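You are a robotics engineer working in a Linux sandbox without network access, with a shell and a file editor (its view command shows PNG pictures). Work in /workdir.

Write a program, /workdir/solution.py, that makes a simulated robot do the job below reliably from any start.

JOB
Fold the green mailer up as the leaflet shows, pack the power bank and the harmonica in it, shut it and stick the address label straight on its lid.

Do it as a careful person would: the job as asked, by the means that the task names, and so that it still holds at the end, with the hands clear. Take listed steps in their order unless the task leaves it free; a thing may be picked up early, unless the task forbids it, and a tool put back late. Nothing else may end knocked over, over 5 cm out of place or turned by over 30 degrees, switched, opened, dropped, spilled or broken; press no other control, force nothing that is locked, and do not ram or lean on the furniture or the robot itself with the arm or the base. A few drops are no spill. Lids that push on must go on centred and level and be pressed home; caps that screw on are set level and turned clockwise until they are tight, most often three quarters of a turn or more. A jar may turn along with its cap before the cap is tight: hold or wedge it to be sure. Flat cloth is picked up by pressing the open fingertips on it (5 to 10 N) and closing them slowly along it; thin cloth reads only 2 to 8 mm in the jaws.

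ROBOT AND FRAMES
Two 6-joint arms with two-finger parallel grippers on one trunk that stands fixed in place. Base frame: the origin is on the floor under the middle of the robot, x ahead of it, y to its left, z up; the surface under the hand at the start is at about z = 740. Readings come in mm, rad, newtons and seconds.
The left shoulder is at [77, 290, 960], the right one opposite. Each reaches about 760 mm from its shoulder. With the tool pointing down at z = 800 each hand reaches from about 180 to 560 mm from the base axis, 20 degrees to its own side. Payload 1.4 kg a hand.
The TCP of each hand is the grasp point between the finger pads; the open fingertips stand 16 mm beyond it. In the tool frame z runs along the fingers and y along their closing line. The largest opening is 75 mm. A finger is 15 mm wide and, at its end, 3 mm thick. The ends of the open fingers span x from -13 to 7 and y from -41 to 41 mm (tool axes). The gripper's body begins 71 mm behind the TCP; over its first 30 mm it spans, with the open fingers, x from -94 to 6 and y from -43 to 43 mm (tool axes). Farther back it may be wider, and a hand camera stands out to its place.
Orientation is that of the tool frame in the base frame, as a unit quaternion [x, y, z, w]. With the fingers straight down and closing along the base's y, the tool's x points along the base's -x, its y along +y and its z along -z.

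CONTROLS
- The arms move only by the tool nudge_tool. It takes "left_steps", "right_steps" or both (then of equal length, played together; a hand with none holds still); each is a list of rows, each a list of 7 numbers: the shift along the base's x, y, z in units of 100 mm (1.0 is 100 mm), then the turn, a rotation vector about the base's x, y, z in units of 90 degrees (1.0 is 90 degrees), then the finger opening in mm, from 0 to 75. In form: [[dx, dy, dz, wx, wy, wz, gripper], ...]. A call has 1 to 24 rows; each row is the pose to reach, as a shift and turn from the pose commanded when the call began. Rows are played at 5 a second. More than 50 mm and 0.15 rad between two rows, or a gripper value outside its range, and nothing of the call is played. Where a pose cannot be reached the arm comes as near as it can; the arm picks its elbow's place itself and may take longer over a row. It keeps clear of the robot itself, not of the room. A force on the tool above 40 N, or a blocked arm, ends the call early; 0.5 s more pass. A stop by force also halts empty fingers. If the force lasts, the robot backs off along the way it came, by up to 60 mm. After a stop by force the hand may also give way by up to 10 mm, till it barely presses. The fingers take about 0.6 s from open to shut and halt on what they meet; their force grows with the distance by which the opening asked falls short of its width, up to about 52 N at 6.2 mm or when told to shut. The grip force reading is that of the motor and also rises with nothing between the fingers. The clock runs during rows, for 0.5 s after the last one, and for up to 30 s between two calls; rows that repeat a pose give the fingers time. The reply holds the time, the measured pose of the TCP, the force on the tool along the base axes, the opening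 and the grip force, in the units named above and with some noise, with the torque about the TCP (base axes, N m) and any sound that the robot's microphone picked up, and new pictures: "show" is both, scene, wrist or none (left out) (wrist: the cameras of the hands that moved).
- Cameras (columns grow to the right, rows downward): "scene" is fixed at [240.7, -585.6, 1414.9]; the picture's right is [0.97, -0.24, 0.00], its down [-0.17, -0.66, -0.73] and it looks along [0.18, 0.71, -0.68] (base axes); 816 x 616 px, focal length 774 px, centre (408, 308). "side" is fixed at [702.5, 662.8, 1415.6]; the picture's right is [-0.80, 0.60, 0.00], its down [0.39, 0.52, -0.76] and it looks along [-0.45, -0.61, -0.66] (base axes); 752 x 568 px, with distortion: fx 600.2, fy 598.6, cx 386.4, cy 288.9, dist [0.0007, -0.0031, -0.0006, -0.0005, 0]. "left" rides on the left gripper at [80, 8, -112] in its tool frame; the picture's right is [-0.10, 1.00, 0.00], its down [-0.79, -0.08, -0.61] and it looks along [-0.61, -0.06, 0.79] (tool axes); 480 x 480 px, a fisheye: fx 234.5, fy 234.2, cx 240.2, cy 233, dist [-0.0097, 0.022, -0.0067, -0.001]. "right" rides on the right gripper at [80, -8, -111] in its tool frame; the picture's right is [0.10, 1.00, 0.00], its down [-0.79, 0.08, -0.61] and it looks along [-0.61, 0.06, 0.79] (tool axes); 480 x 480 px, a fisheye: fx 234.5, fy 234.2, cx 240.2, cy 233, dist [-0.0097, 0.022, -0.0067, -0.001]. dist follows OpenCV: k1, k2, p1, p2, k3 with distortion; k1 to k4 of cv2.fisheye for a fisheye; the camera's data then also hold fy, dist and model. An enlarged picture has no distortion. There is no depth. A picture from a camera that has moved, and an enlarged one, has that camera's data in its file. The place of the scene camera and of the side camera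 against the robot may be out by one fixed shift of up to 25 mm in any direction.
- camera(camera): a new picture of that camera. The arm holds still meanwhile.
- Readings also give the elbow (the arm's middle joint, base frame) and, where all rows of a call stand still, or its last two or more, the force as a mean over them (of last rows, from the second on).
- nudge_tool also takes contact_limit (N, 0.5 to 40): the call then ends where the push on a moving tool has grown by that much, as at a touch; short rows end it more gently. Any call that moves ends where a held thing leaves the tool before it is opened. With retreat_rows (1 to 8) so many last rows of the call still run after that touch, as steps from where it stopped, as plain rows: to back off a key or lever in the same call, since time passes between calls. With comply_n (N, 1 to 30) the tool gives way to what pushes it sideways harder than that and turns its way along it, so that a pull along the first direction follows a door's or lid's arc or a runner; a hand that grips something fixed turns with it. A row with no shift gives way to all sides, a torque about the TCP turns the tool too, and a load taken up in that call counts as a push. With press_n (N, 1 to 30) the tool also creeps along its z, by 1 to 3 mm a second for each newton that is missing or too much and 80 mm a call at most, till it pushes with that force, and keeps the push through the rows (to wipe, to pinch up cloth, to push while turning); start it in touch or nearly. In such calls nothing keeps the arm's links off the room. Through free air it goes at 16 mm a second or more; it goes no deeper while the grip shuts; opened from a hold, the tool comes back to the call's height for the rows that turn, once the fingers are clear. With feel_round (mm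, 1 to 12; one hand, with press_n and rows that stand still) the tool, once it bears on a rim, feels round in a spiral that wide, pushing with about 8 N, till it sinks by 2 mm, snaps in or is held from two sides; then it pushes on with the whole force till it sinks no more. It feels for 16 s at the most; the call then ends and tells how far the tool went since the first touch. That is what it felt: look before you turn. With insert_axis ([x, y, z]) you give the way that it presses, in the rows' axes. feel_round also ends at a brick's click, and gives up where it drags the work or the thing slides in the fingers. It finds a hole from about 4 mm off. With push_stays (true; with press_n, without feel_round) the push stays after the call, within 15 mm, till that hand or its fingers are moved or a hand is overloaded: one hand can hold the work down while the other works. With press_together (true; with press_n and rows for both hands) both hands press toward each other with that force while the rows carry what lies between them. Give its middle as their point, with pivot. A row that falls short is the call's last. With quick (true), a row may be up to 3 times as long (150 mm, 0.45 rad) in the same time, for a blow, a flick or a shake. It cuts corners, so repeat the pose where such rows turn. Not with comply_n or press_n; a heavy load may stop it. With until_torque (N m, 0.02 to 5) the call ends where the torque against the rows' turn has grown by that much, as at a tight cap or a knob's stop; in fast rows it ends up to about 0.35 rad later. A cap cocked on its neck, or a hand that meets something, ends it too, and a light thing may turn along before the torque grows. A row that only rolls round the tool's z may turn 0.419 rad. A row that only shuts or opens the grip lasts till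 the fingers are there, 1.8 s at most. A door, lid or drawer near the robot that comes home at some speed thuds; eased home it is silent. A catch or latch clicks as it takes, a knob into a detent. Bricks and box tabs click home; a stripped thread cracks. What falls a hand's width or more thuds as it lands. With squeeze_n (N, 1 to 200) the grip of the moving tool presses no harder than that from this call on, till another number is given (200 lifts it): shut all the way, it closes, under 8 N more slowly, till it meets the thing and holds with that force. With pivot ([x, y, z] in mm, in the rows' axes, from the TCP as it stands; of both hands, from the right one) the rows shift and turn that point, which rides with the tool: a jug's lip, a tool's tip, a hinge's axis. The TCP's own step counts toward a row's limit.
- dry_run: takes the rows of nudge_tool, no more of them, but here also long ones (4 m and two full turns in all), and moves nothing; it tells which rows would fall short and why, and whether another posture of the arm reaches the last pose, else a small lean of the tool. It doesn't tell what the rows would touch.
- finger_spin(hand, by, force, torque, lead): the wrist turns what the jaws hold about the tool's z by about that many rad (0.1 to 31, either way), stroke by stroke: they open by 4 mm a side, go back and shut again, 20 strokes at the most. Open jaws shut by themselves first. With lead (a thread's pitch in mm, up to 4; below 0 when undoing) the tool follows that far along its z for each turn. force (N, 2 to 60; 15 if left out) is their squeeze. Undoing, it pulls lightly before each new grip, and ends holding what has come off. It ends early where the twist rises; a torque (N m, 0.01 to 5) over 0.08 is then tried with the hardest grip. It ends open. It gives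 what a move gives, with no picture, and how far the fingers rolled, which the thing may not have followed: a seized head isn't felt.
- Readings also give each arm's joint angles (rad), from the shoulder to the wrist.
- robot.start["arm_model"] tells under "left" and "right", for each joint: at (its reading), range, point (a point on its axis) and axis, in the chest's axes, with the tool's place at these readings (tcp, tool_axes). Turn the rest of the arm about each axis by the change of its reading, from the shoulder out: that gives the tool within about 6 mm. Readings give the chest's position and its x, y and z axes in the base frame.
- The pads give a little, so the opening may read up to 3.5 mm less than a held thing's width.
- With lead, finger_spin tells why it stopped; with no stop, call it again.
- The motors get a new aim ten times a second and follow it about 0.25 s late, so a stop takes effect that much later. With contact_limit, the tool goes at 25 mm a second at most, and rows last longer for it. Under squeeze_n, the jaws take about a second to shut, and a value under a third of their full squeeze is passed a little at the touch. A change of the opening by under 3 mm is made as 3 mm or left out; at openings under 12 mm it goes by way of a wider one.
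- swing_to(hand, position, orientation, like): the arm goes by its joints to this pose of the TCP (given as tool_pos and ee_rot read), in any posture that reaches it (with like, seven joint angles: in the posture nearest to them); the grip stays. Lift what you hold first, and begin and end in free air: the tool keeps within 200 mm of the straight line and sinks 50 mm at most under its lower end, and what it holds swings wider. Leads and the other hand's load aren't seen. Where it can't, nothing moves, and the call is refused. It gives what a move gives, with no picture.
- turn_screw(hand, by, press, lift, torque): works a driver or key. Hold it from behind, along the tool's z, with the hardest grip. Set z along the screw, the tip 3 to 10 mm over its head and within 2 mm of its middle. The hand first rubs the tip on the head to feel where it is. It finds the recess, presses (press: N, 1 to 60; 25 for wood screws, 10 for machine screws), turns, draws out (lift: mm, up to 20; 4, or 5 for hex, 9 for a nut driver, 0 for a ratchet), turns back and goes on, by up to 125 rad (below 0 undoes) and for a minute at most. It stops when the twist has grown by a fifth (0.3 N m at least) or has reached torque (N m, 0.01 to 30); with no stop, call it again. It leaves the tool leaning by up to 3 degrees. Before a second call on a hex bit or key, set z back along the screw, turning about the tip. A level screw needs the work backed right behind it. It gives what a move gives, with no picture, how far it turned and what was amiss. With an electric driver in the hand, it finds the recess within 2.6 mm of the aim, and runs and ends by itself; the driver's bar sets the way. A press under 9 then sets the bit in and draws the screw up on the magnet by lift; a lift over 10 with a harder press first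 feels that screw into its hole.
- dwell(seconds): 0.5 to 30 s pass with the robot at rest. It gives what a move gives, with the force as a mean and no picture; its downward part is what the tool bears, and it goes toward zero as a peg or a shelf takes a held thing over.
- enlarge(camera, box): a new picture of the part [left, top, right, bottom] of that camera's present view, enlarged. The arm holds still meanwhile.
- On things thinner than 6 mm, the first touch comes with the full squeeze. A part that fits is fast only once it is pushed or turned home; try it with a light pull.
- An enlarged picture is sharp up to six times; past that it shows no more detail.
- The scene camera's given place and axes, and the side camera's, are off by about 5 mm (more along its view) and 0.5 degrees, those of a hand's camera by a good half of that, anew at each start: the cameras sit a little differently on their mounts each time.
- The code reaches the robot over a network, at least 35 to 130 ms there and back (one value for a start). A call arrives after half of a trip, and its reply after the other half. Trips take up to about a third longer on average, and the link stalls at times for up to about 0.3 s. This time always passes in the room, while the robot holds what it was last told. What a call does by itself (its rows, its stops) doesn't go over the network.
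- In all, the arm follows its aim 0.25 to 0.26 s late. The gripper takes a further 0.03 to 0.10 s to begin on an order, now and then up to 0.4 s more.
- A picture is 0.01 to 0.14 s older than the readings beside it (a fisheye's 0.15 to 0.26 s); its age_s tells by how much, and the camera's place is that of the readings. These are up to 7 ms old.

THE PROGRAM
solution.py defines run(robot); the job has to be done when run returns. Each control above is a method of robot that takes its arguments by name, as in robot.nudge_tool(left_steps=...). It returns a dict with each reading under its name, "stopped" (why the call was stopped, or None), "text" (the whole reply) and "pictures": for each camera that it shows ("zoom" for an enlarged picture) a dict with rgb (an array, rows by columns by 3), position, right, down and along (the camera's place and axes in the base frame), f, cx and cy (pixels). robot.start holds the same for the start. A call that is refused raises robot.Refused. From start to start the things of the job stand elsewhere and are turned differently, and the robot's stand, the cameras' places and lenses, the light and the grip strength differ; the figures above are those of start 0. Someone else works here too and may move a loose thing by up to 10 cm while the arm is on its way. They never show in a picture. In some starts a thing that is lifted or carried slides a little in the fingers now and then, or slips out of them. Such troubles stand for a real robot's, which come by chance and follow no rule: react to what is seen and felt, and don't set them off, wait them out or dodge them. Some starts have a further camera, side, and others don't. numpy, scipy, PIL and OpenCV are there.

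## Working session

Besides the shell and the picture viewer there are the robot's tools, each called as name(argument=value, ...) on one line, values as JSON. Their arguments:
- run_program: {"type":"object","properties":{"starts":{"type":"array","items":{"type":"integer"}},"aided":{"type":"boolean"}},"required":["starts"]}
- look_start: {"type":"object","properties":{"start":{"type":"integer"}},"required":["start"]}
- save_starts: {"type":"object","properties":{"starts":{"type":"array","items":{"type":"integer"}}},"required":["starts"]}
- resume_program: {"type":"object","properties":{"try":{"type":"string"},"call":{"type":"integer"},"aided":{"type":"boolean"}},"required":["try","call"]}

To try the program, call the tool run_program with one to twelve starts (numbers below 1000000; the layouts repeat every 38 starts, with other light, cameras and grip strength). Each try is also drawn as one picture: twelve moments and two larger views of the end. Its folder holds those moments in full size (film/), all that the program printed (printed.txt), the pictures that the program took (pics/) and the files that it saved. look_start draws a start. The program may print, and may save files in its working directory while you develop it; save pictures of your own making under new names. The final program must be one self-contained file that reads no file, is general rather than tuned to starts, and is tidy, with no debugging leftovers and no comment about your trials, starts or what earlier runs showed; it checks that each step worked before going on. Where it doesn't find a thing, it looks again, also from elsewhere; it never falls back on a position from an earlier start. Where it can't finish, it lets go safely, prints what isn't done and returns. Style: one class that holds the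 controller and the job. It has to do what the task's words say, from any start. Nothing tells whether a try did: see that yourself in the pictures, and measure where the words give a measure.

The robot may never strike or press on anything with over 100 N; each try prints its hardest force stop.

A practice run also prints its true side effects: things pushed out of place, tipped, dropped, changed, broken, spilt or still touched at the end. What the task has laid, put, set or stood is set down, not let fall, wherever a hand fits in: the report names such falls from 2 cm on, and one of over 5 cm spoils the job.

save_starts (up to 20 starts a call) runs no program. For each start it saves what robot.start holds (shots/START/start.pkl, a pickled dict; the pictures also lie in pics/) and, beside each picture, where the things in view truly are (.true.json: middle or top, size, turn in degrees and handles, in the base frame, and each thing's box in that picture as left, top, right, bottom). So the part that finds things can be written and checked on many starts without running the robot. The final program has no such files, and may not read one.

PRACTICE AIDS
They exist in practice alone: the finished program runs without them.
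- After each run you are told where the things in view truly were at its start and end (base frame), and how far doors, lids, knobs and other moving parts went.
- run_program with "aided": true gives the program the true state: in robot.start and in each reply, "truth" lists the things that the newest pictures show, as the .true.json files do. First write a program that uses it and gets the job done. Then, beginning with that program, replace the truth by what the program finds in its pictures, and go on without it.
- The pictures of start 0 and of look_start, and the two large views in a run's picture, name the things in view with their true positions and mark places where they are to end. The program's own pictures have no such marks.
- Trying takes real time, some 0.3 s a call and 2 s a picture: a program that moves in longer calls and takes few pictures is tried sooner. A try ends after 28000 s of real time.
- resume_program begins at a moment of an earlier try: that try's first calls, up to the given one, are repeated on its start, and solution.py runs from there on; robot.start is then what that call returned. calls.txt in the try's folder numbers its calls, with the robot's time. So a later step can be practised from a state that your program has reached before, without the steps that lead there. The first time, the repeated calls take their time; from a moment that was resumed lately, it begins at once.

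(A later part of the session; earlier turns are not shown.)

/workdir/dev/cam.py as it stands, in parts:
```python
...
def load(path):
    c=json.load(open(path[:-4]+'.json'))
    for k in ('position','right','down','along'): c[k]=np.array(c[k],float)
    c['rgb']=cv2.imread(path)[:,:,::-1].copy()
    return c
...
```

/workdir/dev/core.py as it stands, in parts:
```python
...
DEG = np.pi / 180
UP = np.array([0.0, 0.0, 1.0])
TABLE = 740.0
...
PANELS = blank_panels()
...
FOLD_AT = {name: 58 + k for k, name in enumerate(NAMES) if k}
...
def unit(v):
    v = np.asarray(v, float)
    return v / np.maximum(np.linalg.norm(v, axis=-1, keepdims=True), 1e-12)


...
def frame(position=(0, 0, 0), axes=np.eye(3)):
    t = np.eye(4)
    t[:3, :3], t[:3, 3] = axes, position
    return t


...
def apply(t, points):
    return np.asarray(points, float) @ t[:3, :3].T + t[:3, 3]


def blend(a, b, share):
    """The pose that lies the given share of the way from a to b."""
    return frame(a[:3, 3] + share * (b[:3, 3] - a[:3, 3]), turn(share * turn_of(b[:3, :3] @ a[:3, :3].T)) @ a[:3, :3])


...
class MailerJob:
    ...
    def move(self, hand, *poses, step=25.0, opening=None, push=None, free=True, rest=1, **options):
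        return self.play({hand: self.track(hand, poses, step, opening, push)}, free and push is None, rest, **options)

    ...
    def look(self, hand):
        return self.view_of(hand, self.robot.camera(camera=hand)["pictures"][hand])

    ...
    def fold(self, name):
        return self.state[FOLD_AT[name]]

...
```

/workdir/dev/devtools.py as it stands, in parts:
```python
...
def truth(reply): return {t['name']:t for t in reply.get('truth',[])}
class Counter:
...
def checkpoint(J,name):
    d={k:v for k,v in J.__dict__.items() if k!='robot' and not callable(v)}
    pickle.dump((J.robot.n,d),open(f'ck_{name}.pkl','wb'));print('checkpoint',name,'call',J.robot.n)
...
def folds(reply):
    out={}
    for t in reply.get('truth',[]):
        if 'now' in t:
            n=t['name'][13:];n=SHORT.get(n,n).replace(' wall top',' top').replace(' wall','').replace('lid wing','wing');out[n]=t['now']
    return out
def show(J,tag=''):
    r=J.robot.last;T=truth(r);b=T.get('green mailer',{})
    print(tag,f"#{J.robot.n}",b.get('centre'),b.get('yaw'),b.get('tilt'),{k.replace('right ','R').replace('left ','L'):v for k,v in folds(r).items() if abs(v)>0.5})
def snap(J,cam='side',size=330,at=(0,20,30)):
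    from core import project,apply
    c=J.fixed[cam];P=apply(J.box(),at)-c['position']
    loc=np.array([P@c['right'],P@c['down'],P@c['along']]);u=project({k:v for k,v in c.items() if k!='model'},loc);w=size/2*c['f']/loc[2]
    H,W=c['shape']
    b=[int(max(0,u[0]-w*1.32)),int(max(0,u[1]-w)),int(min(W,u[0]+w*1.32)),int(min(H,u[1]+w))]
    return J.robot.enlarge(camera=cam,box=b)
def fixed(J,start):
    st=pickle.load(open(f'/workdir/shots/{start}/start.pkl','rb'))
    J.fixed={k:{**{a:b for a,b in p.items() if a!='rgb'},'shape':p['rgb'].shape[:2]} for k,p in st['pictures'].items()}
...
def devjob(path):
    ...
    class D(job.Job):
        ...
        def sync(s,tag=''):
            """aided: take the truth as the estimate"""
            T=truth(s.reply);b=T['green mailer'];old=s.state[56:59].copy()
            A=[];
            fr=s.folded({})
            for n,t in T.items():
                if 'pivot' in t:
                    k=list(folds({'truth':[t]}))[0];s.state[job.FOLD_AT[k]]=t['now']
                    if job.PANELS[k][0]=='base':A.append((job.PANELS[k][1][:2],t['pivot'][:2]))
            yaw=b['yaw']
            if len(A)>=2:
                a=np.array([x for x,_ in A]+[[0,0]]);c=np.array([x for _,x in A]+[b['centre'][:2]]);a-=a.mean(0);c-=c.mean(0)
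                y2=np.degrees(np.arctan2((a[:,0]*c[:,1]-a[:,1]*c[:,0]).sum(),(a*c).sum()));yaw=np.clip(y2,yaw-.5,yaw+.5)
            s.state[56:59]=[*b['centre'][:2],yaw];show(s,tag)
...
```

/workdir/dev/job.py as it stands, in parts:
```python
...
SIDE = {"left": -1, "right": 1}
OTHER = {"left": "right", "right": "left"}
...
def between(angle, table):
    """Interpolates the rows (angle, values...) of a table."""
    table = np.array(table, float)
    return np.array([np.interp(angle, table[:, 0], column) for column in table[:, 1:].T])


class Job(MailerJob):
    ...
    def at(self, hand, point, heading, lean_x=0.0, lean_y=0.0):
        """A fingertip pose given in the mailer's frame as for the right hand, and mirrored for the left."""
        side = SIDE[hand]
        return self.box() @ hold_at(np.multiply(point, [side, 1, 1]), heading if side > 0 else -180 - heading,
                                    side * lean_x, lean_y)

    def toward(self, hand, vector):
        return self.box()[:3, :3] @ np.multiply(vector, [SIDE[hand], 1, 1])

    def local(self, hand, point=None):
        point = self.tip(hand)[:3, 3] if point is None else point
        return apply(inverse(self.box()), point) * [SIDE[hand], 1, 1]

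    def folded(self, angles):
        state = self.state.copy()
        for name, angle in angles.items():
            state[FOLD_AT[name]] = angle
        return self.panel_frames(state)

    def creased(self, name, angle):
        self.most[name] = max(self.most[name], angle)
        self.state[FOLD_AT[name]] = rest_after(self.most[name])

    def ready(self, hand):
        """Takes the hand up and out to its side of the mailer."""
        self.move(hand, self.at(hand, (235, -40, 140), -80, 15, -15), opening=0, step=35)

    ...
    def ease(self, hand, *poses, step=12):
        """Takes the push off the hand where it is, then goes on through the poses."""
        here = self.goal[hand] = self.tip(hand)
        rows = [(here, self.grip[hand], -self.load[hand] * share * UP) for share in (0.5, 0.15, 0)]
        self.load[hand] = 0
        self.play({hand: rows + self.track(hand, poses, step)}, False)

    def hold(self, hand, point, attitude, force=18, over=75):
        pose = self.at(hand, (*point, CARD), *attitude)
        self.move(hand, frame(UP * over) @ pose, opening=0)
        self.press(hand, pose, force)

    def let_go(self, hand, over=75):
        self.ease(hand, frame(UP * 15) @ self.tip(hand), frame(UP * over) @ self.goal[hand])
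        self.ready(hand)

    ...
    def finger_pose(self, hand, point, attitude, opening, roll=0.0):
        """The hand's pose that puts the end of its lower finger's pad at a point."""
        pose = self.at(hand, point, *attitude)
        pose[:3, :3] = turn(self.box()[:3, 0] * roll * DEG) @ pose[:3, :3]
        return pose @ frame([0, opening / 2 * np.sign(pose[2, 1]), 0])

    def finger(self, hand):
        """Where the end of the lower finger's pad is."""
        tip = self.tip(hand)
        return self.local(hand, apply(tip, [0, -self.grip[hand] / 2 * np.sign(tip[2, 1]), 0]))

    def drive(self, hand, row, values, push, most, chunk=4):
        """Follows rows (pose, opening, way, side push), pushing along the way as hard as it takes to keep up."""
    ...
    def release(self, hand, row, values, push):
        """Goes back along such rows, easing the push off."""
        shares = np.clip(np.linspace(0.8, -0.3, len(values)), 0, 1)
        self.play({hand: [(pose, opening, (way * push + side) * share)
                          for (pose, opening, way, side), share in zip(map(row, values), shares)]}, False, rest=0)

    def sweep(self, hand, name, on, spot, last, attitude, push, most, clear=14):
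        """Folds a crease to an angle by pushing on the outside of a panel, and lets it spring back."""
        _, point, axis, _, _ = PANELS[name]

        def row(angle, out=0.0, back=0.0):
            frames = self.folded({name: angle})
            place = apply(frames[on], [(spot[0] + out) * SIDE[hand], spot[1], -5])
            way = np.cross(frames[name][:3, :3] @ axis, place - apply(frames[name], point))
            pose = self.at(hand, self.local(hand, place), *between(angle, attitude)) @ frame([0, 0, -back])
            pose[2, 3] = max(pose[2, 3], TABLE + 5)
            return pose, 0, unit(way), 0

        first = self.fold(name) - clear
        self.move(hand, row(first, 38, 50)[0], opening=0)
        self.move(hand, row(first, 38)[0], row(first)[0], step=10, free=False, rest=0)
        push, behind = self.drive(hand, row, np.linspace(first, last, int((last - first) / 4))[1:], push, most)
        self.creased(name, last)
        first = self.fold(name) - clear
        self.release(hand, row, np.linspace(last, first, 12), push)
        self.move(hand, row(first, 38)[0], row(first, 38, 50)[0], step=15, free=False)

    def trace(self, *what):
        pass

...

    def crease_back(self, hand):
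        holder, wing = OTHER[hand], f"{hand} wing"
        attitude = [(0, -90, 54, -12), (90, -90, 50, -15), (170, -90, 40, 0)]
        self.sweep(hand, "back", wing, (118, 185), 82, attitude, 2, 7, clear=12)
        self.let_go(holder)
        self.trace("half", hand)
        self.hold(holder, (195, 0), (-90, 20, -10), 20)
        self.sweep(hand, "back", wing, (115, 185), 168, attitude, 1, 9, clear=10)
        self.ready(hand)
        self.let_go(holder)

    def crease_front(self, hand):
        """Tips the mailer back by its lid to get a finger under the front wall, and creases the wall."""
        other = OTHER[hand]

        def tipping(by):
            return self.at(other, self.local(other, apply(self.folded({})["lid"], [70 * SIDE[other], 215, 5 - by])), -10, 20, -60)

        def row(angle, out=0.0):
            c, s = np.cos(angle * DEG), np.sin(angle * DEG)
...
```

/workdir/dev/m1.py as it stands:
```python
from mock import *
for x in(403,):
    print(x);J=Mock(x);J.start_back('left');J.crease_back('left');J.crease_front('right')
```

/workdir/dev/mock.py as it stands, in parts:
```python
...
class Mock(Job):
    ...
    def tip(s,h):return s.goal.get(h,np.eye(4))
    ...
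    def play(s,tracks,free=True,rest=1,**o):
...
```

```bash
cd /workdir; python3 - <<'E'
s=open('dev/job.py').read()
a=s.index('    def sweep(');b=s.index('    def trace(')
s=s[:a]+'''    def sweep(self, hand, name, on, path, last, push, most, clear=14):
        """Folds a crease to an angle by pushing on the outside of a panel, and lets it spring back."""
        _, point, axis, _, _ = PANELS[name]

        def row(angle, out=0.0, back=0.0):
            frames = self.folded({name: angle})
            x, y, *attitude = between(angle, path)
            place = apply(frames[on], [(x + out) * SIDE[hand], y, -5])
            way = np.cross(frames[name][:3, :3] @ axis, place - apply(frames[name], point))
            pose = self.at(hand, self.local(hand, place), *attitude) @ frame([0, 0, -back])
            pose[2, 3] = max(pose[2, 3], TABLE + 5)
            return pose, 0, unit(way), 0

        first = self.fold(name) - clear
        out = 156 - between(first, path)[0]
        self.move(hand, row(first, out, 50)[0], opening=0)
        self.move(hand, row(first, out)[0], row(first)[0], step=10, free=False, rest=0)
        push, behind = self.drive(hand, row, np.linspace(first, last, int((last - first) / 4))[1:], push, most)
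        self.creased(name, last)
        first = self.fold(name) - clear
        out = 156 - between(first, path)[0]
        self.release(hand, row, np.linspace(last, first, 12), push)
        self.move(hand, row(first, out)[0], row(first, out, 50)[0], step=15, free=False)

'''+s[b:]
a=s.index('    def crease_back(');b=s.index('    def crease_front(')
s=s[:a]+'''    def crease_back(self, hand):
        holder = OTHER[hand]
        path = [(0, 112, 185, -90, 54, -12), (30, 76, 185, -90, 54, -12), (90, 70, 185, -90, 52, -8), (170, 70, 185, -90, 40, 0)]
        self.sweep(hand, "back", "lid", path, 85, 2, 7, clear=12)
        self.let_go(holder)
        self.trace("half", hand)
        self.hold(holder, (195, 0), (-90, 20, -10), 20)
        self.sweep(hand, "back", "lid", path, 168, 1, 9, clear=18)
        self.ready(hand)
        self.let_go(holder)

'''+s[b:]
open('dev/job.py','w').write(s)
E
cd dev; python3 m1.py; cd ..
cat > solution.py <<'E'
import sys
sys.path.insert(0,'/workdir/dev')
from job import *
from devtools import *
def run(robot):
    J=devjob('/workdir/runs/031_start29/ck_a.pkl')(robot)
    J.crease_back('left');J.look('left');J.sync('back');checkpoint(J,'b')
E
```

```text
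403
  start_back:194 l:left back ear -6 ([-2,29,-45],[92,105,20])
  start_back:199/release:138 l:left wing -2 ([-27,25,-28],[83,104,24])
  crease_back:205/sweep:157 l:left wing -4 ([2,-4,-28],[121,185,5])
  crease_back:205/sweep:158 l:lid 2 ([-27,-4,-28],[76,167,67])
  crease_back:205/sweep:158 l:left wing -6 ([-30,8,-45],[76,167,67])
  crease_back:205/sweep:158 l:lid -1 ([-15,-4,-28],[74,143,96])
  crease_back:205/sweep:158 l:left wing -8 ([-26,10,-54],[74,149,89])
  crease_back:205/sweep:158 l:lid -3 ([-10,-4,-28],[72,111,116])
  crease_back:205/sweep:158 l:left wing -12 ([-6,12,-62],[71,84,125])
  crease_back:205/sweep:158 r:lid -2 ([-85,-36,-81],[70,75,127])
  crease_back:205/sweep:158 r:tuck 0 ([-77,-23,-182],[70,75,127])
  crease_front:228 l:lid -6 ([-2,-8,-45],[70,95,160])
  crease_front:228 l:tuck -12 ([-19,12,-62],[70,95,160])
  crease_front:234/hold:73 offset 2 ('l',[55,-5,3])
  crease_front:236/drive:127 arms 2 [72,-25,38]
  crease_front:236/drive:127 arms -3 [72,-17,28]
  crease_front:236/drive:127 arms -6 [72,-13,16]
  crease_front:239/release:138 l:front -2 ([-4,-24,-81],[72,-14,21])
  crease_front:239/release:138 r:front -1 ([2,8,-28],[72,-32,44])
```

resume_program(try="runs/031_start29", call=76, aided=true)

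```text
start 29: the program ran to its end; ended at 200 s after 32 calls; force stops 0; side effects: none; picture: runs/032_start29/film.png
truly, at the start (base frame, mm): green mailer middle [404.0, -6.0, 741.0], turned -78.0 degrees; power bank middle [446.0, 327.0, 749.0], turned -57.0 degrees; green mailer inside top [408.0, -6.0, 743.0], turned -78.0 degrees; harmonica middle [325.0, 286.0, 749.0], turned -133.0 degrees; address label middle [359.0, -351.0, 815.0], turned -85.0 degrees; green mailer right front ear middle [345.0, -148.0, 741.0], turned to -0.0 degrees (shut 90.0, open 0.0); green mailer left inner wall middle [364.0, 186.0, 741.0], turned to 0.0 degrees (shut 90.0, open 0.0); green mailer left wall top middle [370.0, 155.0, 741.0], turned to 0.0 degrees (shut 90.0, open 0.0); green mailer front wall middle [318.0, -24.0, 741.0], turned to 0.0 degrees (shut 90.0, open 0.0); green mailer left outer wall middle [377.0, 123.0, 741.0], turned to -0.0 degrees (shut 90.0, open 0.0); green mailer right outer wall middle [431.0, -136.0, 741.0], turned to -0.0 degrees (shut 90.0, open 0.0); green mailer right wall top middle [438.0, -168.0, 741.0], turned to 0.0 degrees (shut 90.0, open 0.0); green mailer left back ear middle [463.0, 135.0, 741.0], turned to 0.0 degrees (shut 90.0, open 0.0); green mailer right inner wall middle [445.0, -199.0, 741.0], turned to 0.0 degrees (shut 90.0, open 0.0); green mailer left front ear middle [293.0, 99.0, 741.0], turned to -0.0 degrees (shut 90.0, open 0.0); green mailer right back ear middle [515.0, -112.0, 741.0], turned to 0.0 degrees (shut 90.0, open 0.0)
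truly, at the end (base frame, mm): green mailer middle [406.0, -5.0, 742.0], turned -90.0 degrees; power bank middle [446.0, 327.0, 749.0], turned -57.0 degrees; green mailer inside top [410.0, -5.0, 743.0], turned -90.0 degrees; harmonica middle [325.0, 286.0, 749.0], turned -133.0 degrees; address label middle [359.0, -351.0, 815.0], turned -85.0 degrees; green mailer right lid wing middle [467.0, -119.0, 856.0], turned to 0.0 degrees (shut 90.0, open 0.0); label feeder middle [400.0, -347.0, 777.0], turned -85.0 degrees; green mailer right inner wall middle [404.0, -201.0, 742.0], turned to 0.2 degrees (shut 90.0, open 0.0); green mailer left inner wall middle [407.0, 192.0, 743.0], turned to 1.3 degrees (shut 90.0, open 0.0); green mailer left lid wing middle [459.0, 106.0, 855.0], turned to 26.4 degrees (shut 90.0, open 0.0); green mailer right wall top middle [405.0, -170.0, 742.0], turned to -0.3 degrees (shut 90.0, open 0.0); green mailer left wall top middle [407.0, 160.0, 742.0], turned to 1.2 degrees (shut 90.0, open 0.0); green mailer left front ear middle [320.0, 122.0, 742.0], turned to 0.0 degrees (shut 90.0, open 0.0); green mailer right outer wall middle [405.0, -137.0, 742.0], turned to 0.0 degrees (shut 90.0, open 0.0); green mailer left outer wall middle [407.0, 128.0, 742.0], turned to 0.0 degrees (shut 90.0, open 0.0); green mailer right back ear middle [470.0, -131.0, 768.0], turned to -1.0 degrees (shut 90.0, open 0.0)
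truly, parts that move: green mailer right front ear turns from 90 (shut) to 0 (open) degrees: -0 at the start, -0 to 1.7 on the way, 1.4 at the end; green mailer left inner wall turns from 90 (shut) to 0 (open) degrees: 0 at the start, 0 to 1.3 on the way, 1.3 at the end; green mailer left wall top turns from 90 (shut) to 0 (open) degrees: 0 at the start, 0 to 1.2 on the way, 1.2 at the end; green mailer front wall turns from 90 (shut) to 0 (open) degrees: 0 at the start, 0 to 0 on the way, 0 at the end; green mailer left outer wall turns from 90 (shut) to 0 (open) degrees: -0 at the start, -6.4 to -0 on the way, 0 at the end; green mailer right outer wall turns from 90 (shut) to 0 (open) degrees: -0 at the start, -0 to 2.3 on the way, 0 at the end; green mailer right wall top turns from 90 (shut) to 0 (open) degrees: 0 at the start, -0.3 to 3.9 on the way, -0.3 at the end; green mailer left back ear turns from 90 (shut) to 0 (open) degrees: 0 at the start, 0 to 42.1 on the way, 0.1 at the end
   15.6 10.5 2 {Lwing: 9, back: 14, Lback ear: 19};   33.0 5.2 3.9 {Lwing: 52, back: 26, lid: 4};   50.3 5.6 4.8 {Lwing: 48, back: 44, lid: 7};   67.7 -4.6 5.8 {Lwing: 30, back: 73};   85.0 15.8 5.0 {Lwing: 33, back: 84, tuck: -5};   85.0 13.2 7.0 {Lwing: 34, back: 86, lid: -4, tuck: -7};#88 half err [ 0.2 -1.1 -4.9] {Lwing: 26, Lback ear: 19}
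   46.2 2.0 1 {Rinner: 1, Lwing: 36, Rtop: 2, Router: 2, Rfront ear: 2, back: 48, tuck: -1};   67.2 1.2 1.4 {Rinner: 3, Lwing: 35, Rtop: 3, Rback ear: -1, lid: 2, Rfront ear: 1, back: 64};   84.0 3.6 1.6 {Rinner: 4, Lwing: 28, Rtop: 4, Rback ear: -2, back: 85};   100.8 -3.8 2.2 {Lwing: 27, Router: 1, Rback ear: -1, lid: 6, tuck: -1, back: 106};   117.6 -1.8 1.6 {Lwing: 26, Router: 2, lid: 7, Lback ear: 13, Louter: -6};   134.4 2.9 1.2 {lid: 9, Lback ear: 5, Louter: -4};   151.2 5.2 1.8 {Rback ear: -4, lid: 23};   168.0 0.7 2.7 {lid: 47, Rback ear: -8};back #108 [406.0, -5.0, 742.0] -90.0 0 {'Linner': 1.3, 'Lwing': 26.4, 'Ltop': 1.2, 'Rback ear': -1.0}
checkpoint b call 108
```

View /workdir/runs/032_start29/film.png

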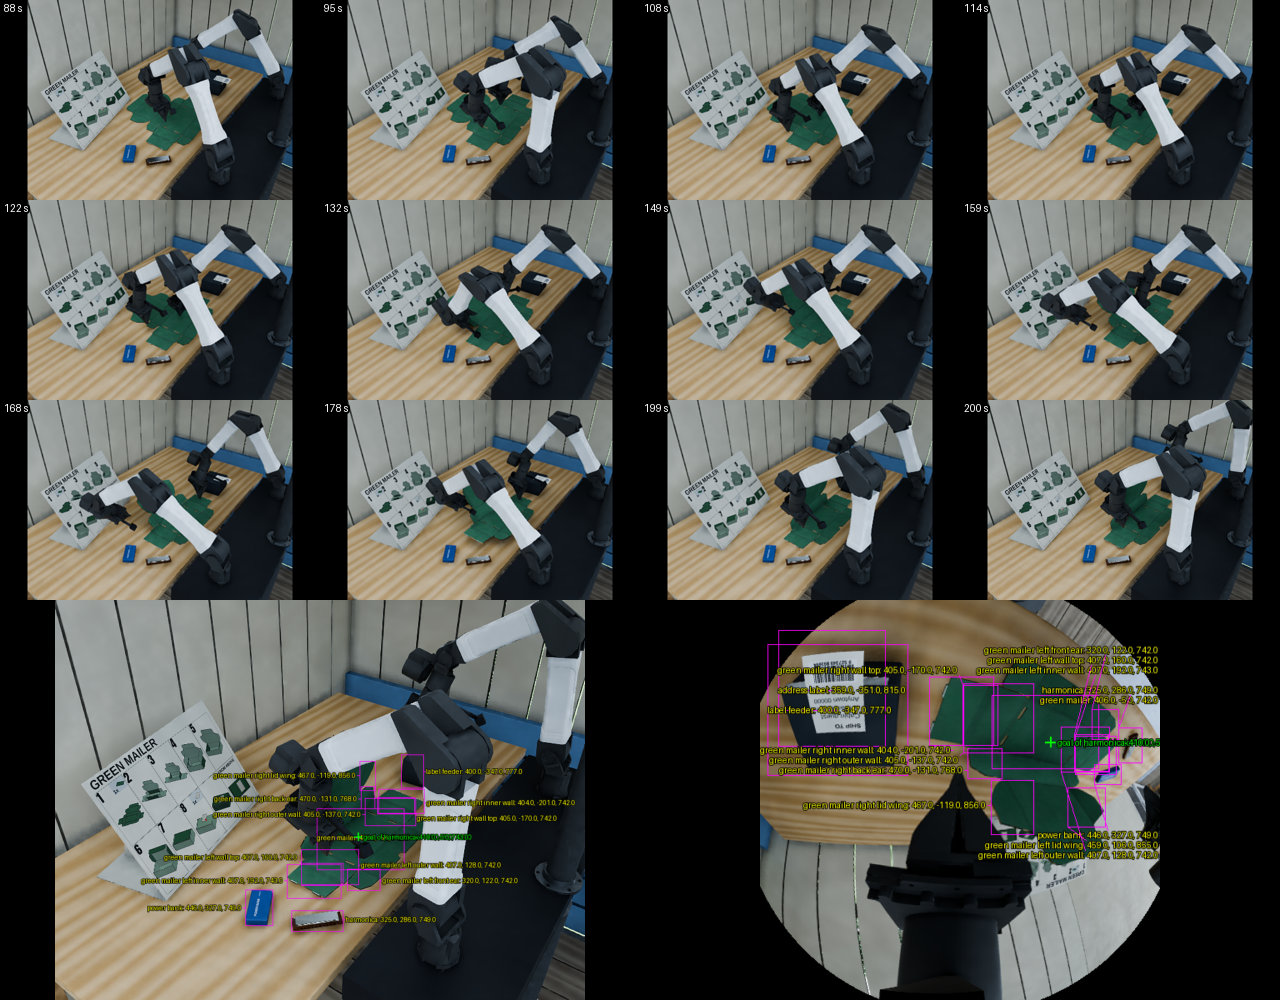

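```bash
cd /workdir; python3 - <<'E'
import json
T=json.load(open('shots/29/pics/000_scene.true.json'))
T=T if isinstance(T,list) else T.get('things',T)
for t in T:
    if any(k in t['name'] for k in('back','wing','lid','label')): print(t)
E
ls runs/032_start29 runs/032_start29/pics
```

```text
{'name': 'address label', 'centre': [359.0, -351.0, 815.0], 'size': [56.0, 84.0, 0.0], 'yaw': -85.0, 'tilt': 0, 'foot_top_z': [814.0, 816.0], 'box': [600, 236, 628, 258]}
{'name': 'green mailer left back ear', 'centre': [463.0, 135.0, 741.0], 'handles': [[455.0, 154.0, 741.0]], 'moves': 'turns', 'axis': [0.98, 0.21, 0.0], 'pivot': [470.0, 110.0, 741.0], 'now': 0.0, 'shut_open': [90.0, 0.0], 'box': [374, 382, 412, 413]}
{'name': 'green mailer right back ear', 'centre': [515.0, -112.0, 741.0], 'handles': [[515.0, -133.0, 741.0]], 'moves': 'turns', 'axis': [-0.98, -0.21, 0.0], 'pivot': [512.0, -86.0, 741.0], 'now': 0.0, 'shut_open': [90.0, 0.0], 'box': [433, 301, 471, 321]}
runs/032_start29:
calls.txt
ck_b.pkl
film
film.png
pics
printed.txt
solution.py

runs/032_start29/pics:
138_left.json
138_left.png
```

```bash
cd /workdir; python3 - <<'E'
s=open('dev/devtools.py').read()
s=s.replace("""out[n]=t['now']
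    return out""","""out[n]=t['now']
    T={t['name'][13:]:t for t in reply.get('truth',[])}
    yaw=YAW[0]=T['']['yaw'] if '' in T and T[''].get('tilt',0)<3 else YAW[0]
    ey=np.array([-np.sin(np.radians(yaw)),np.cos(np.radians(yaw)),0])
    def ang(n,sy):
        for side,sg in(('left',1),('right',-1)):
            t=T.get(side+' '+n)
            if t:
                a=np.array(t['axis'])*sg;v=np.degrees(np.arctan2(a[2]*sy,a@ey));return v+360 if v<-90 else v
    for n,k,sy in(('back ear','back',1),('front ear','front',-1)):
        if k not in out and ang(n,sy) is not None:out[k]=round(ang(n,sy),1)
    if 'lid' not in out and 'back' in out and ang('lid wing',1) is not None:out['lid']=round(ang('lid wing',1)-out['back'],1)
    return out
YAW=[-90]""")
s=s.replace("""                if 'pivot' in t:
                    k=list(folds({'truth':[t]}))[0];s.state[job.FOLD_AT[k]]=t['now']
""","""                if 'pivot' in t:
                    k=list(folds({'truth':[t]}))[0]
""")
s=s.replace("""            yaw=b['yaw']
""","""            yaw=b['yaw']
            for k,v in folds(s.reply).items():s.state[job.FOLD_AT[k]]=v
""")
s=s.replace("""            T=truth(s.reply);b=T['green mailer']""","""            s.reply=dict(s.reply,truth=s.robot.last.get('truth',[]))
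            T=truth(s.reply);b=T['green mailer']""")
open('dev/devtools.py','w').write(s)
s=open('dev/job.py').read()
s=s.replace("(90, 70, 185, -90, 52, -8), (170, 70, 185, -90, 40, 0)]","(90, 70, 185, -90, 52, -8),\n                (135, 70, 112, -90, 40, -5), (170, 65, 106, -90, 30, 0)]")
s=s.replace("path, 85, 2, 7","path, 76, 2, 6").replace("path, 168, 1, 9","path, 168, 1, 14")
open('dev/job.py','w').write(s)
E
cd dev; python3 m1.py | grep -v start_back; cd ..
cat > solution.py <<'E'
import sys
sys.path.insert(0,'/workdir/dev')
from job import *
from devtools import *
def run(robot):
    J=devjob('/workdir/runs/031_start29/ck_a.pkl')(robot)
    J.crease_back('left');J.look('left');J.sync('back');checkpoint(J,'b')
    if J.fold('back')<75:return
    J.crease_front('right');J.look('left');J.sync('front');checkpoint(J,'c')
E
```

```text
403
  crease_back:206/sweep:157 l:left wing -4 ([2,-4,-28],[121,185,5])
  crease_back:206/sweep:158 l:lid 1 ([-21,-4,-28],[75,156,82])
  crease_back:206/sweep:158 l:left wing -8 ([-30,8,-45],[75,162,75])
  crease_back:206/sweep:158 l:lid -2 ([-10,-4,-28],[73,128,107])
  crease_back:206/sweep:158 l:left wing -10 ([-15,10,-54],[73,120,112])
  crease_front:229 l:lid -6 ([-2,-8,-45],[70,95,160])
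  crease_front:229 l:tuck -12 ([-19,12,-62],[70,95,160])
  crease_front:235/hold:73 offset 2 ('l',[55,-5,3])
  crease_front:237/drive:127 arms 2 [72,-25,38]
  crease_front:237/drive:127 arms -3 [72,-17,28]
  crease_front:237/drive:127 arms -6 [72,-13,16]
  crease_front:240/release:138 l:front -2 ([-4,-24,-81],[72,-14,21])
  crease_front:240/release:138 r:front -1 ([2,8,-28],[72,-32,44])
```

resume_program(try="runs/031_start29", call=76, aided=true)

```text
start 29: the program ran to its end; ended at 254 s after 59 calls; force stops 0; side effects: none; picture: runs/033_start29/film.png
truly, at the start (base frame, mm): green mailer middle [404.0, -6.0, 741.0], turned -78.0 degrees; power bank middle [446.0, 327.0, 749.0], turned -57.0 degrees; green mailer inside top [408.0, -6.0, 743.0], turned -78.0 degrees; harmonica middle [325.0, 286.0, 749.0], turned -133.0 degrees; address label middle [359.0, -351.0, 815.0], turned -85.0 degrees; green mailer right front ear middle [345.0, -148.0, 741.0], turned to -0.0 degrees (shut 90.0, open 0.0); green mailer left inner wall middle [364.0, 186.0, 741.0], turned to 0.0 degrees (shut 90.0, open 0.0); green mailer left wall top middle [370.0, 155.0, 741.0], turned to 0.0 degrees (shut 90.0, open 0.0); green mailer front wall middle [318.0, -24.0, 741.0], turned to 0.0 degrees (shut 90.0, open 0.0); green mailer left outer wall middle [377.0, 123.0, 741.0], turned to -0.0 degrees (shut 90.0, open 0.0); green mailer right outer wall middle [431.0, -136.0, 741.0], turned to -0.0 degrees (shut 90.0, open 0.0); green mailer right wall top middle [438.0, -168.0, 741.0], turned to 0.0 degrees (shut 90.0, open 0.0); green mailer left back ear middle [463.0, 135.0, 741.0], turned to 0.0 degrees (shut 90.0, open 0.0); green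 mailer right inner wall middle [445.0, -199.0, 741.0], turned to 0.0 degrees (shut 90.0, open 0.0); green mailer left front ear middle [293.0, 99.0, 741.0], turned to -0.0 degrees (shut 90.0, open 0.0); green mailer right back ear middle [515.0, -112.0, 741.0], turned to 0.0 degrees (shut 90.0, open 0.0)
truly, at the end (base frame, mm): green mailer middle [405.0, -3.0, 741.0], turned -88.0 degrees; power bank middle [446.0, 327.0, 749.0], turned -57.0 degrees; green mailer inside top [409.0, -3.0, 743.0], turned -88.0 degrees; harmonica middle [325.0, 286.0, 749.0], turned -133.0 degrees; address label middle [359.0, -351.0, 815.0], turned -85.0 degrees; label feeder middle [400.0, -347.0, 777.0], turned -85.0 degrees; green mailer right inner wall middle [410.0, -199.0, 742.0], turned to 0.2 degrees (shut 90.0, open 0.0); green mailer left inner wall middle [399.0, 194.0, 743.0], turned to 1.1 degrees (shut 90.0, open 0.0); green mailer right wall top middle [409.0, -168.0, 742.0], turned to -0.3 degrees (shut 90.0, open 0.0); green mailer left wall top middle [400.0, 162.0, 742.0], turned to 1.0 degrees (shut 90.0, open 0.0); green mailer right front ear middle [322.0, -131.0, 742.0], turned to 1.3 degrees (shut 90.0, open 0.0); green mailer right outer wall middle [408.0, -135.0, 742.0], turned to 0.0 degrees (shut 90.0, open 0.0); green mailer left outer wall middle [401.0, 130.0, 742.0], turned to 0.0 degrees (shut 90.0, open 0.0); green mailer left front ear middle [314.0, 121.0, 742.0], turned to 0.0 degrees (shut 90.0, open 0.0); green mailer left lid wing middle [502.0, 112.0, 851.0], turned to 24.4 degrees (shut 90.0, open 0.0); green mailer left back ear middle [473.0, 125.0, 766.0], turned to -4.6 degrees (shut 90.0, open 0.0)
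truly, parts that move: green mailer right front ear turns from 90 (shut) to 0 (open) degrees: -0 at the start, -0 to 2.6 on the way, 1.3 at the end; green mailer left inner wall turns from 90 (shut) to 0 (open) degrees: 0 at the start, 0 to 1.1 on the way, 1.1 at the end; green mailer left wall top turns from 90 (shut) to 0 (open) degrees: 0 at the start, 0 to 1.2 on the way, 1 at the end; green mailer front wall turns from 90 (shut) to 0 (open) degrees: 0 at the start, -0.1 to 0.1 on the way, 0 at the end; green mailer left outer wall turns from 90 (shut) to 0 (open) degrees: -0 at the start, -6.4 to 0.1 on the way, 0 at the end; green mailer right outer wall turns from 90 (shut) to 0 (open) degrees: -0 at the start, -0 to 3.9 on the way, 0 at the end; green mailer right wall top turns from 90 (shut) to 0 (open) degrees: 0 at the start, -0.3 to 3.9 on the way, -0.3 at the end; green mailer left back ear turns from 90 (shut) to 0 (open) degrees: 0 at the start, -24.9 to 19.6 on the way, -4.6 at the end
   19.9 12.6 2 {Lwing: 15, back: 16, Lback ear: 19};   41.5 5.7 4.3 {Lwing: 50, back: 34, lid: 6};   58.7 4.6 5.3 {Lwing: 45, back: 56, lid: 7};   76.0 1.1 6.0 {Lwing: 27, back: 81, lid: 3, tuck: -3};#86 half err [-0.1 -3.1 -6.8] {Lwing: 24, Lback ear: 19, back: 35}
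   36.3 1.9 1 {Lwing: 34, Rtop: 1, Router: 3, Rfront ear: 3, back: 40, tuck: -1};   52.7 0.4 1.3 {Rinner: 2, Lwing: 35, Rtop: 3, lid: 1, Rfront ear: 2, back: 50};   69.2 3.9 1.4 {Rinner: 3, Lwing: 32, Rtop: 4, Router: 4, Rback ear: -2, lid: 2, back: 60};   85.7 4.5 2.1 {Rinner: 4, Lwing: 30, Rback ear: -5, back: 86};   102.1 -7.9 2.9 {Lwing: 24, Router: 2, lid: 6, Lback ear: 20, Rfront ear: 1, back: 112, Louter: -6};   118.6 1.8 1.5 {Lback ear: 7, Rback ear: -1, Louter: -3, back: 124};   135.1 9.4 1.8 {back: 135, lid: 3, Ltop: 1};   151.5 18.2 3.5 {Lback ear: -4, Rback ear: -4, back: 138, lid: 2};   168.0 24.9 6.8 {Lback ear: -12, Rback ear: -12, back: 143};   168.0 19.3 11.3 {Lback ear: -19, Rback ear: -18, back: 146};   168.0 16.4 14.0 {Lback ear: -25, Rback ear: -24, back: 148};back #111 [398.0, -4.0, 742.0] -89.0 0 {'Linner': 1.1, 'Lwing': 24.4, 'Ltop': 1.0, 'Rback ear': -10.8, 'back': np.float64(82.5), 'lid': np.float64(1.2)}
checkpoint b call 111
#113 tipped err [-2.3 -0.2 -0.8] {Lwing: 24, tuck: -1, Lback ear: -5, back: 70, Rfront ear: 1, front: 6}
#115 under [ 71.4 -99.7   5.2] err [-0.7  0.2  0.2] {Lwing: 24, Rfront ear: 1, tuck: -1, Lback ear: -5, back: 65, Rback ear: -10}
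#119 held [ 70.2 -98.5   5.1] err [-1.9  1.3  0.2] {Rfront ear: 1, Ltop: 1, back: 65, Lback ear: -5, Linner: 1, Lwing: 24}
   21 -13.2 4 {Rfront ear: 1, back: 65, Lback ear: -5, Linner: 1};   37 -6.9 1.6 {};   53 -0.2 0.4 {};   69 -0.8 0.3 {};   85 -0.3 0.2 {};   101 0.1 0.1 {};   117 0.3 0.2 {Rback ear: -10};   133 -1.2 0.2 {};   149 -0.3 0.0 {};   165 -1.3 0.0 {};#129 swept [ 72.6 -15.3  13.4] err [ 0.6 -0.5 -1.4] {Rfront ear: 1, Ltop: 1, back: 65, Lback ear: -5, Rback ear: -10}
front #135 [405.0, -3.0, 741.0] -88.0 0 {'Linner': 1.1, 'Ltop': 1.0, 'Rfront ear': 1.3, 'Lwing': 24.4, 'Lback ear': -4.6, 'back': np.float64(64.5)}
checkpoint c call 135
```

```bash
cd /workdir
python3 - <<'E'
s=open('dev/job.py').read()
a=s.index('    def crease_back(')
s=s[:a]+'''    def crease_back(self, hand):
        holder = OTHER[hand]
        path = [(0, 112, 185, -90, 54, -12), (30, 76, 185, -90, 54, -12), (90, 70, 185, -90, 52, -8),
                (125, 70, 114, -90, 40, -5), (170, 65, 106, -90, 30, 0)]
        self.hold(holder, (15, 15), (-15, 16, -8), 18, over=85)
        self.sweep(hand, "back", "lid", path, 76, 2, 6, clear=12)
        self.let_go(holder, 85)
        self.trace("half", hand)
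        self.hold(holder, (195, 0), (-90, 20, -10), 20)
        self.sweep(hand, "back", "lid", path, 150, 1, 11, clear=18)
        self.ready(hand)
        self.let_go(holder)

    def crease_front(self, hand):
        """Rocks the mailer onto its lid to get a finger under the front wall, and creases the wall."""
        other = OTHER[hand]

        def row(angle, out=0.0):
            c, s = np.cos(angle * DEG), np.sin(angle * DEG)
            radius, opening, *attitude = between(angle, [(0, 39, 70, 0, 5, -42), (50, 44, 60, 0, 8, -42),
                                                         (110, 46, 10, 0, 18, -35), (172, 46, 4, 0, 22, -20)])
            point = (72, -58.9 - radius * c - 1.5 * s - out, max(5, 1.5 + radius * s - 1.5 * c))
            return self.finger_pose(hand, point, attitude, opening), opening, self.toward(hand, [0, s, c]), 0

        self.let_go(hand)
        self.hold(other, (50, 130), (-60, 15, -25), 5)
        self.trace("tipped", other)
        self.move(hand, self.at(hand, (170, -110, 90), -30, 10, -25))
        self.move(hand, frame(self.toward(hand, [0, 0, 40])) @ row(0, out=22)[0], row(0, out=22)[0], row(0)[0], opening=70, step=12)
        self.trace("under", hand, self.finger(hand))
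        self.ease(other, frame(UP * 50) @ self.tip(other))
        self.hold(other, (55, -5), (-25, 28, -22), 16, over=60)
        self.trace("held", hand, self.finger(hand))
        push, behind = self.drive(hand, row, np.arange(10, 151, 4), 4, 13)
        self.trace("swept", hand, self.finger(hand))
        self.creased("front", 145)
        self.release(hand, row, np.arange(140, 60, -9), push)
        self.move(hand, frame(UP * 60) @ self.goal[hand])
        self.ready(hand)
        self.ease(other, frame(UP * 15) @ self.tip(other), frame(UP * 70) @ self.tip(other))
'''
open('dev/job.py','w').write(s)
s=open('dev/devtools.py').read()
s=s.replace("round(ang(n,sy),1)","float(round(ang(n,sy),1))").replace("round(ang('lid wing',1)-out['back'],1)","float(round(ang('lid wing',1)-out['back'],1))")
open('dev/devtools.py','w').write(s)
E
cat > dev/m1.py <<'E'
from mock import *
for x in(403,):
    print(x);J=Mock(x);J.creased('back',32);J.crease_front('right');J.crease_back('right')
E
cd dev; python3 m1.py; cd ..
cat > solution.py <<'E'
import sys
sys.path.insert(0,'/workdir/dev')
from job import *
from devtools import *
def run(robot):
    J=devjob('/workdir/runs/031_start29/ck_a.pkl')(robot)
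    J.crease_front('right');J.look('right');J.sync('front');checkpoint(J,'b')
    if J.fold('front')<55:return
    J.crease_back('right');J.look('left');J.sync('back');checkpoint(J,'c')
E
```

```text
403
  crease_front:230 r:platform -19 [73,-94,28]
  crease_front:233/hold:73 offset 2 ('l',[55,-5,3])
  crease_front:235/drive:127 arms 2 [72,-25,37]
  crease_front:235/drive:127 arms -3 [72,-17,27]
  crease_front:238/release:138 l:front -2 ([-4,-36,-81],[72,-21,34])
  crease_front:238/release:138 r:front 1 ([2,11,-28],[73,-43,51])
  crease_back:207/sweep:157 r:right wing -4 ([2,4,-28],[121,185,5])
  crease_back:207/sweep:158 r:lid 1 ([-21,4,-28],[75,156,82])
  crease_back:207/sweep:158 r:right wing -8 ([-30,-8,-45],[75,162,75])
  crease_back:207/sweep:158 r:lid -2 ([-10,4,-28],[73,128,107])
  crease_back:207/sweep:158 r:right wing -10 ([-15,-10,-54],[73,120,112])
```

resume_program(try="runs/031_start29", call=76, aided=true)

```text
start 29: the program ran to its end; ended at 197 s after 28 calls; force stops 0; side effects: none; picture: runs/034_start29/film.png
truly, at the start (base frame, mm): green mailer middle [404.0, -6.0, 741.0], turned -78.0 degrees; power bank middle [446.0, 327.0, 749.0], turned -57.0 degrees; green mailer inside top [408.0, -6.0, 743.0], turned -78.0 degrees; harmonica middle [325.0, 286.0, 749.0], turned -133.0 degrees; address label middle [359.0, -351.0, 815.0], turned -85.0 degrees; green mailer right front ear middle [345.0, -148.0, 741.0], turned to -0.0 degrees (shut 90.0, open 0.0); green mailer left inner wall middle [364.0, 186.0, 741.0], turned to 0.0 degrees (shut 90.0, open 0.0); green mailer left wall top middle [370.0, 155.0, 741.0], turned to 0.0 degrees (shut 90.0, open 0.0); green mailer front wall middle [318.0,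 -24.0, 741.0], turned to 0.0 degrees (shut 90.0, open 0.0); green mailer left outer wall middle [377.0, 123.0, 741.0], turned to -0.0 degrees (shut 90.0, open 0.0); green mailer right outer wall middle [431.0, -136.0, 741.0], turned to -0.0 degrees (shut 90.0, open 0.0); green mailer right wall top middle [438.0, -168.0, 741.0], turned to 0.0 degrees (shut 90.0, open 0.0); green mailer left back ear middle [463.0, 135.0, 741.0], turned to 0.0 degrees (shut 90.0, open 0.0); green mailer right inner wall middle [445.0, -199.0, 741.0], turned to 0.0 degrees (shut 90.0, open 0.0); green mailer left front ear middle [293.0, 99.0, 741.0], turned to -0.0 degrees (shut 90.0, open 0.0); green mailer right back ear middle [515.0, -112.0, 741.0], turned to 0.0 degrees (shut 90.0, open 0.0)
truly, at the end (base frame, mm): green mailer middle [421.0, -9.0, 753.0], turned -83.0 degrees; power bank middle [446.0, 327.0, 749.0], turned -57.0 degrees; green mailer inside top [425.0, -8.0, 753.0], turned -83.0 degrees; harmonica middle [325.0, 286.0, 749.0], turned -133.0 degrees; address label middle [359.0, -351.0, 815.0], turned -85.0 degrees; green mailer left front ear middle [321.0, 106.0, 769.0], turned to 1.3 degrees (shut 90.0, open 0.0); green mailer left outer wall middle [405.0, 123.0, 753.0], turned to 0.8 degrees (shut 90.0, open 0.0); green mailer front wall middle [336.0, -19.0, 769.0], turned to 0.0 degrees (shut 90.0, open 0.0); green mailer left wall top middle [401.0, 155.0, 753.0], turned to 0.1 degrees (shut 90.0, open 0.0); green mailer left inner wall middle [397.0, 187.0, 754.0], turned to -0.0 degrees (shut 90.0, open 0.0); green mailer left back ear middle [491.0, 126.0, 750.0], turned to 19.4 degrees (shut 90.0, open 0.0); green mailer right front ear middle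 [352.0, -144.0, 769.0], turned to 0.0 degrees (shut 90.0, open 0.0); green mailer back wall middle [508.0, 2.0, 742.0], turned to 10.6 degrees (shut 90.0, open 0.0); label feeder middle [400.0, -347.0, 777.0], turned -85.0 degrees; green mailer right inner wall middle [446.0, -204.0, 753.0], turned to -0.0 degrees (shut 90.0, open 0.0); green mailer right wall top middle [442.0, -172.0, 753.0], turned to 0.1 degrees (shut 90.0, open 0.0)
truly, parts that move: green mailer right front ear turns from 90 (shut) to 0 (open) degrees: -0 at the start, -0 to -0 on the way, 0 at the end; green mailer left inner wall turns from 90 (shut) to 0 (open) degrees: 0 at the start, 0 to 0 on the way, -0 at the end; green mailer left wall top turns from 90 (shut) to 0 (open) degrees: 0 at the start, 0 to 0.1 on the way, 0.1 at the end; green mailer front wall turns from 90 (shut) to 0 (open) degrees: 0 at the start, 0 to 6 on the way, 0 at the end; green mailer left outer wall turns from 90 (shut) to 0 (open) degrees: -0 at the start, -0 to 0.9 on the way, 0.8 at the end; green mailer right outer wall turns from 90 (shut) to 0 (open) degrees: -0 at the start, -0 to 0.1 on the way, 0 at the end; green mailer right wall top turns from 90 (shut) to 0 (open) degrees: 0 at the start, 0 to 0.1 on the way, 0.1 at the end; green mailer left back ear turns from 90 (shut) to 0 (open) degrees: 0 at the start, 0 to 19.5 on the way, 19.4 at the end
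#81 tipped err [-0.3 -2.1  3.3] {back: 10, Lback ear: 19, front: 10}
#83 under [ 67.8 -95.0   6.3] err [-4.1  2.7  1.5] {back: 10, Lback ear: 19}
#90 held [ 66.9 -96.5   3.0] err [-5.2  1.6 -2.2] {front: 6, Lfront ear: 1, Lback ear: 19, back: 10}
   22 -13.3 4 {Lfront ear: 1, Lback ear: 19, back: 10};   38 -9.0 1.6 {};   54 -0.9 0.0 {};   70 -0.3 0.0 {};   86 -0.1 0.0 {};   102 1.0 0.0 {};   118 0.0 0.2 {};   134 0.8 0.2 {};   150 -0.6 0.3 {};#99 swept [ 71.1 -19.7  25.1] err [-0.9  0.1 -0.6] {Lfront ear: 1, Lback ear: 19, back: 10}
front #104 [421.0, -9.0, 753.0] -83.0 11 {'Lfront ear': 1.3, 'Louter': 0.8, 'Lback ear': 19.4, 'back': 10.6}
checkpoint b call 104
```

```bash
cd /workdir; python3 - <<'E'
s=open('dev/job.py').read()
a=s.index('    def crease_front(')
s=s[:a]+'''    def crease_front(self, hand):
        """Rocks the mailer onto its lid to get a finger under the front wall, and creases the wall."""
        other = OTHER[hand]

        def pose(angle, opening, raised=0.0, lean=None):
            c, s = np.cos(angle * DEG), np.sin(angle * DEG)
            radius, *attitude = between(angle, [(50, 39, 0, 5, -42), (70, 42, 0, 5, -30), (110, 45, 0, 15, -28), (150, 46, 0, 20, -24)])
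            point = (72, -58.9 - radius * c - 1.5 * s, raised + 1.5 + radius * s - 1.5 * c)
            return self.finger_pose(hand, point, attitude, opening)

        def row(angle):
            return pose(angle, 28), 28, self.toward(hand, [0, np.sin(angle * DEG), np.cos(angle * DEG)]), 0

        self.let_go(hand)
        self.hold(other, (50, 130), (-60, 15, -25), 10)
        self.trace("tipped", other)
        self.move(hand, self.at(hand, (170, -110, 90), -30, 10, -25))
        under = self.finger_pose(hand, (72, -100, 7), (0, 5, -42), 64)
        before = frame(self.toward(hand, [0, -22, 0])) @ under
        self.move(hand, frame(UP * 40) @ before, before, under, opening=64, step=12)
        self.trace("under", hand, self.finger(hand))
        pinch = pose(48, 3, 18)
        self.play({hand: [(blend(under, pinch, share), 64 * (1 - share), None) for share in np.linspace(0.2, 1, 5)]}, False, 2, squeeze_n=20)
        self.trace("pinched", hand, self.finger(hand))
        self.ease(other, frame(UP * 50) @ self.tip(other))
        self.move(hand, pose(55, 3, 6), pose(62, 3), step=6, push=-3 * UP)
        self.trace("lowered", hand, self.finger(hand))
        self.hold(other, (55, -5), (-25, 28, -22), 16, over=60)
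        self.trace("held", hand, self.finger(hand))
        push, behind = self.drive(hand, row, np.arange(66, 151, 4), 5, 12)
        self.trace("swept", hand, self.finger(hand))
        self.creased("front", 145)
        self.release(hand, row, np.arange(140, 60, -9), push)
        self.move(hand, self.goal[hand] @ frame([0, 0, -30]), frame(UP * 40) @ self.goal[hand] @ frame([0, 0, -30]), step=12)
        self.ready(hand)
        self.ease(other, frame(UP * 15) @ self.tip(other), frame(UP * 70) @ self.tip(other))
'''
open('dev/job.py','w').write(s)
E
cd dev; python3 m1.py | grep -v crease_back; cd ..
```

```text
403
  crease_front:234 r:platform -23 [73,-98,28]
  crease_front:242/hold:73 offset 2 ('l',[55,-5,3])
  crease_front:244/drive:127 arms -3 [72,-60,49]
  crease_front:247/release:138 l:front -2 ([-4,-36,-81],[73,-12,38])
  crease_front:247/release:138 r:front 3 ([2,18,-28],[73,-37,52])
```

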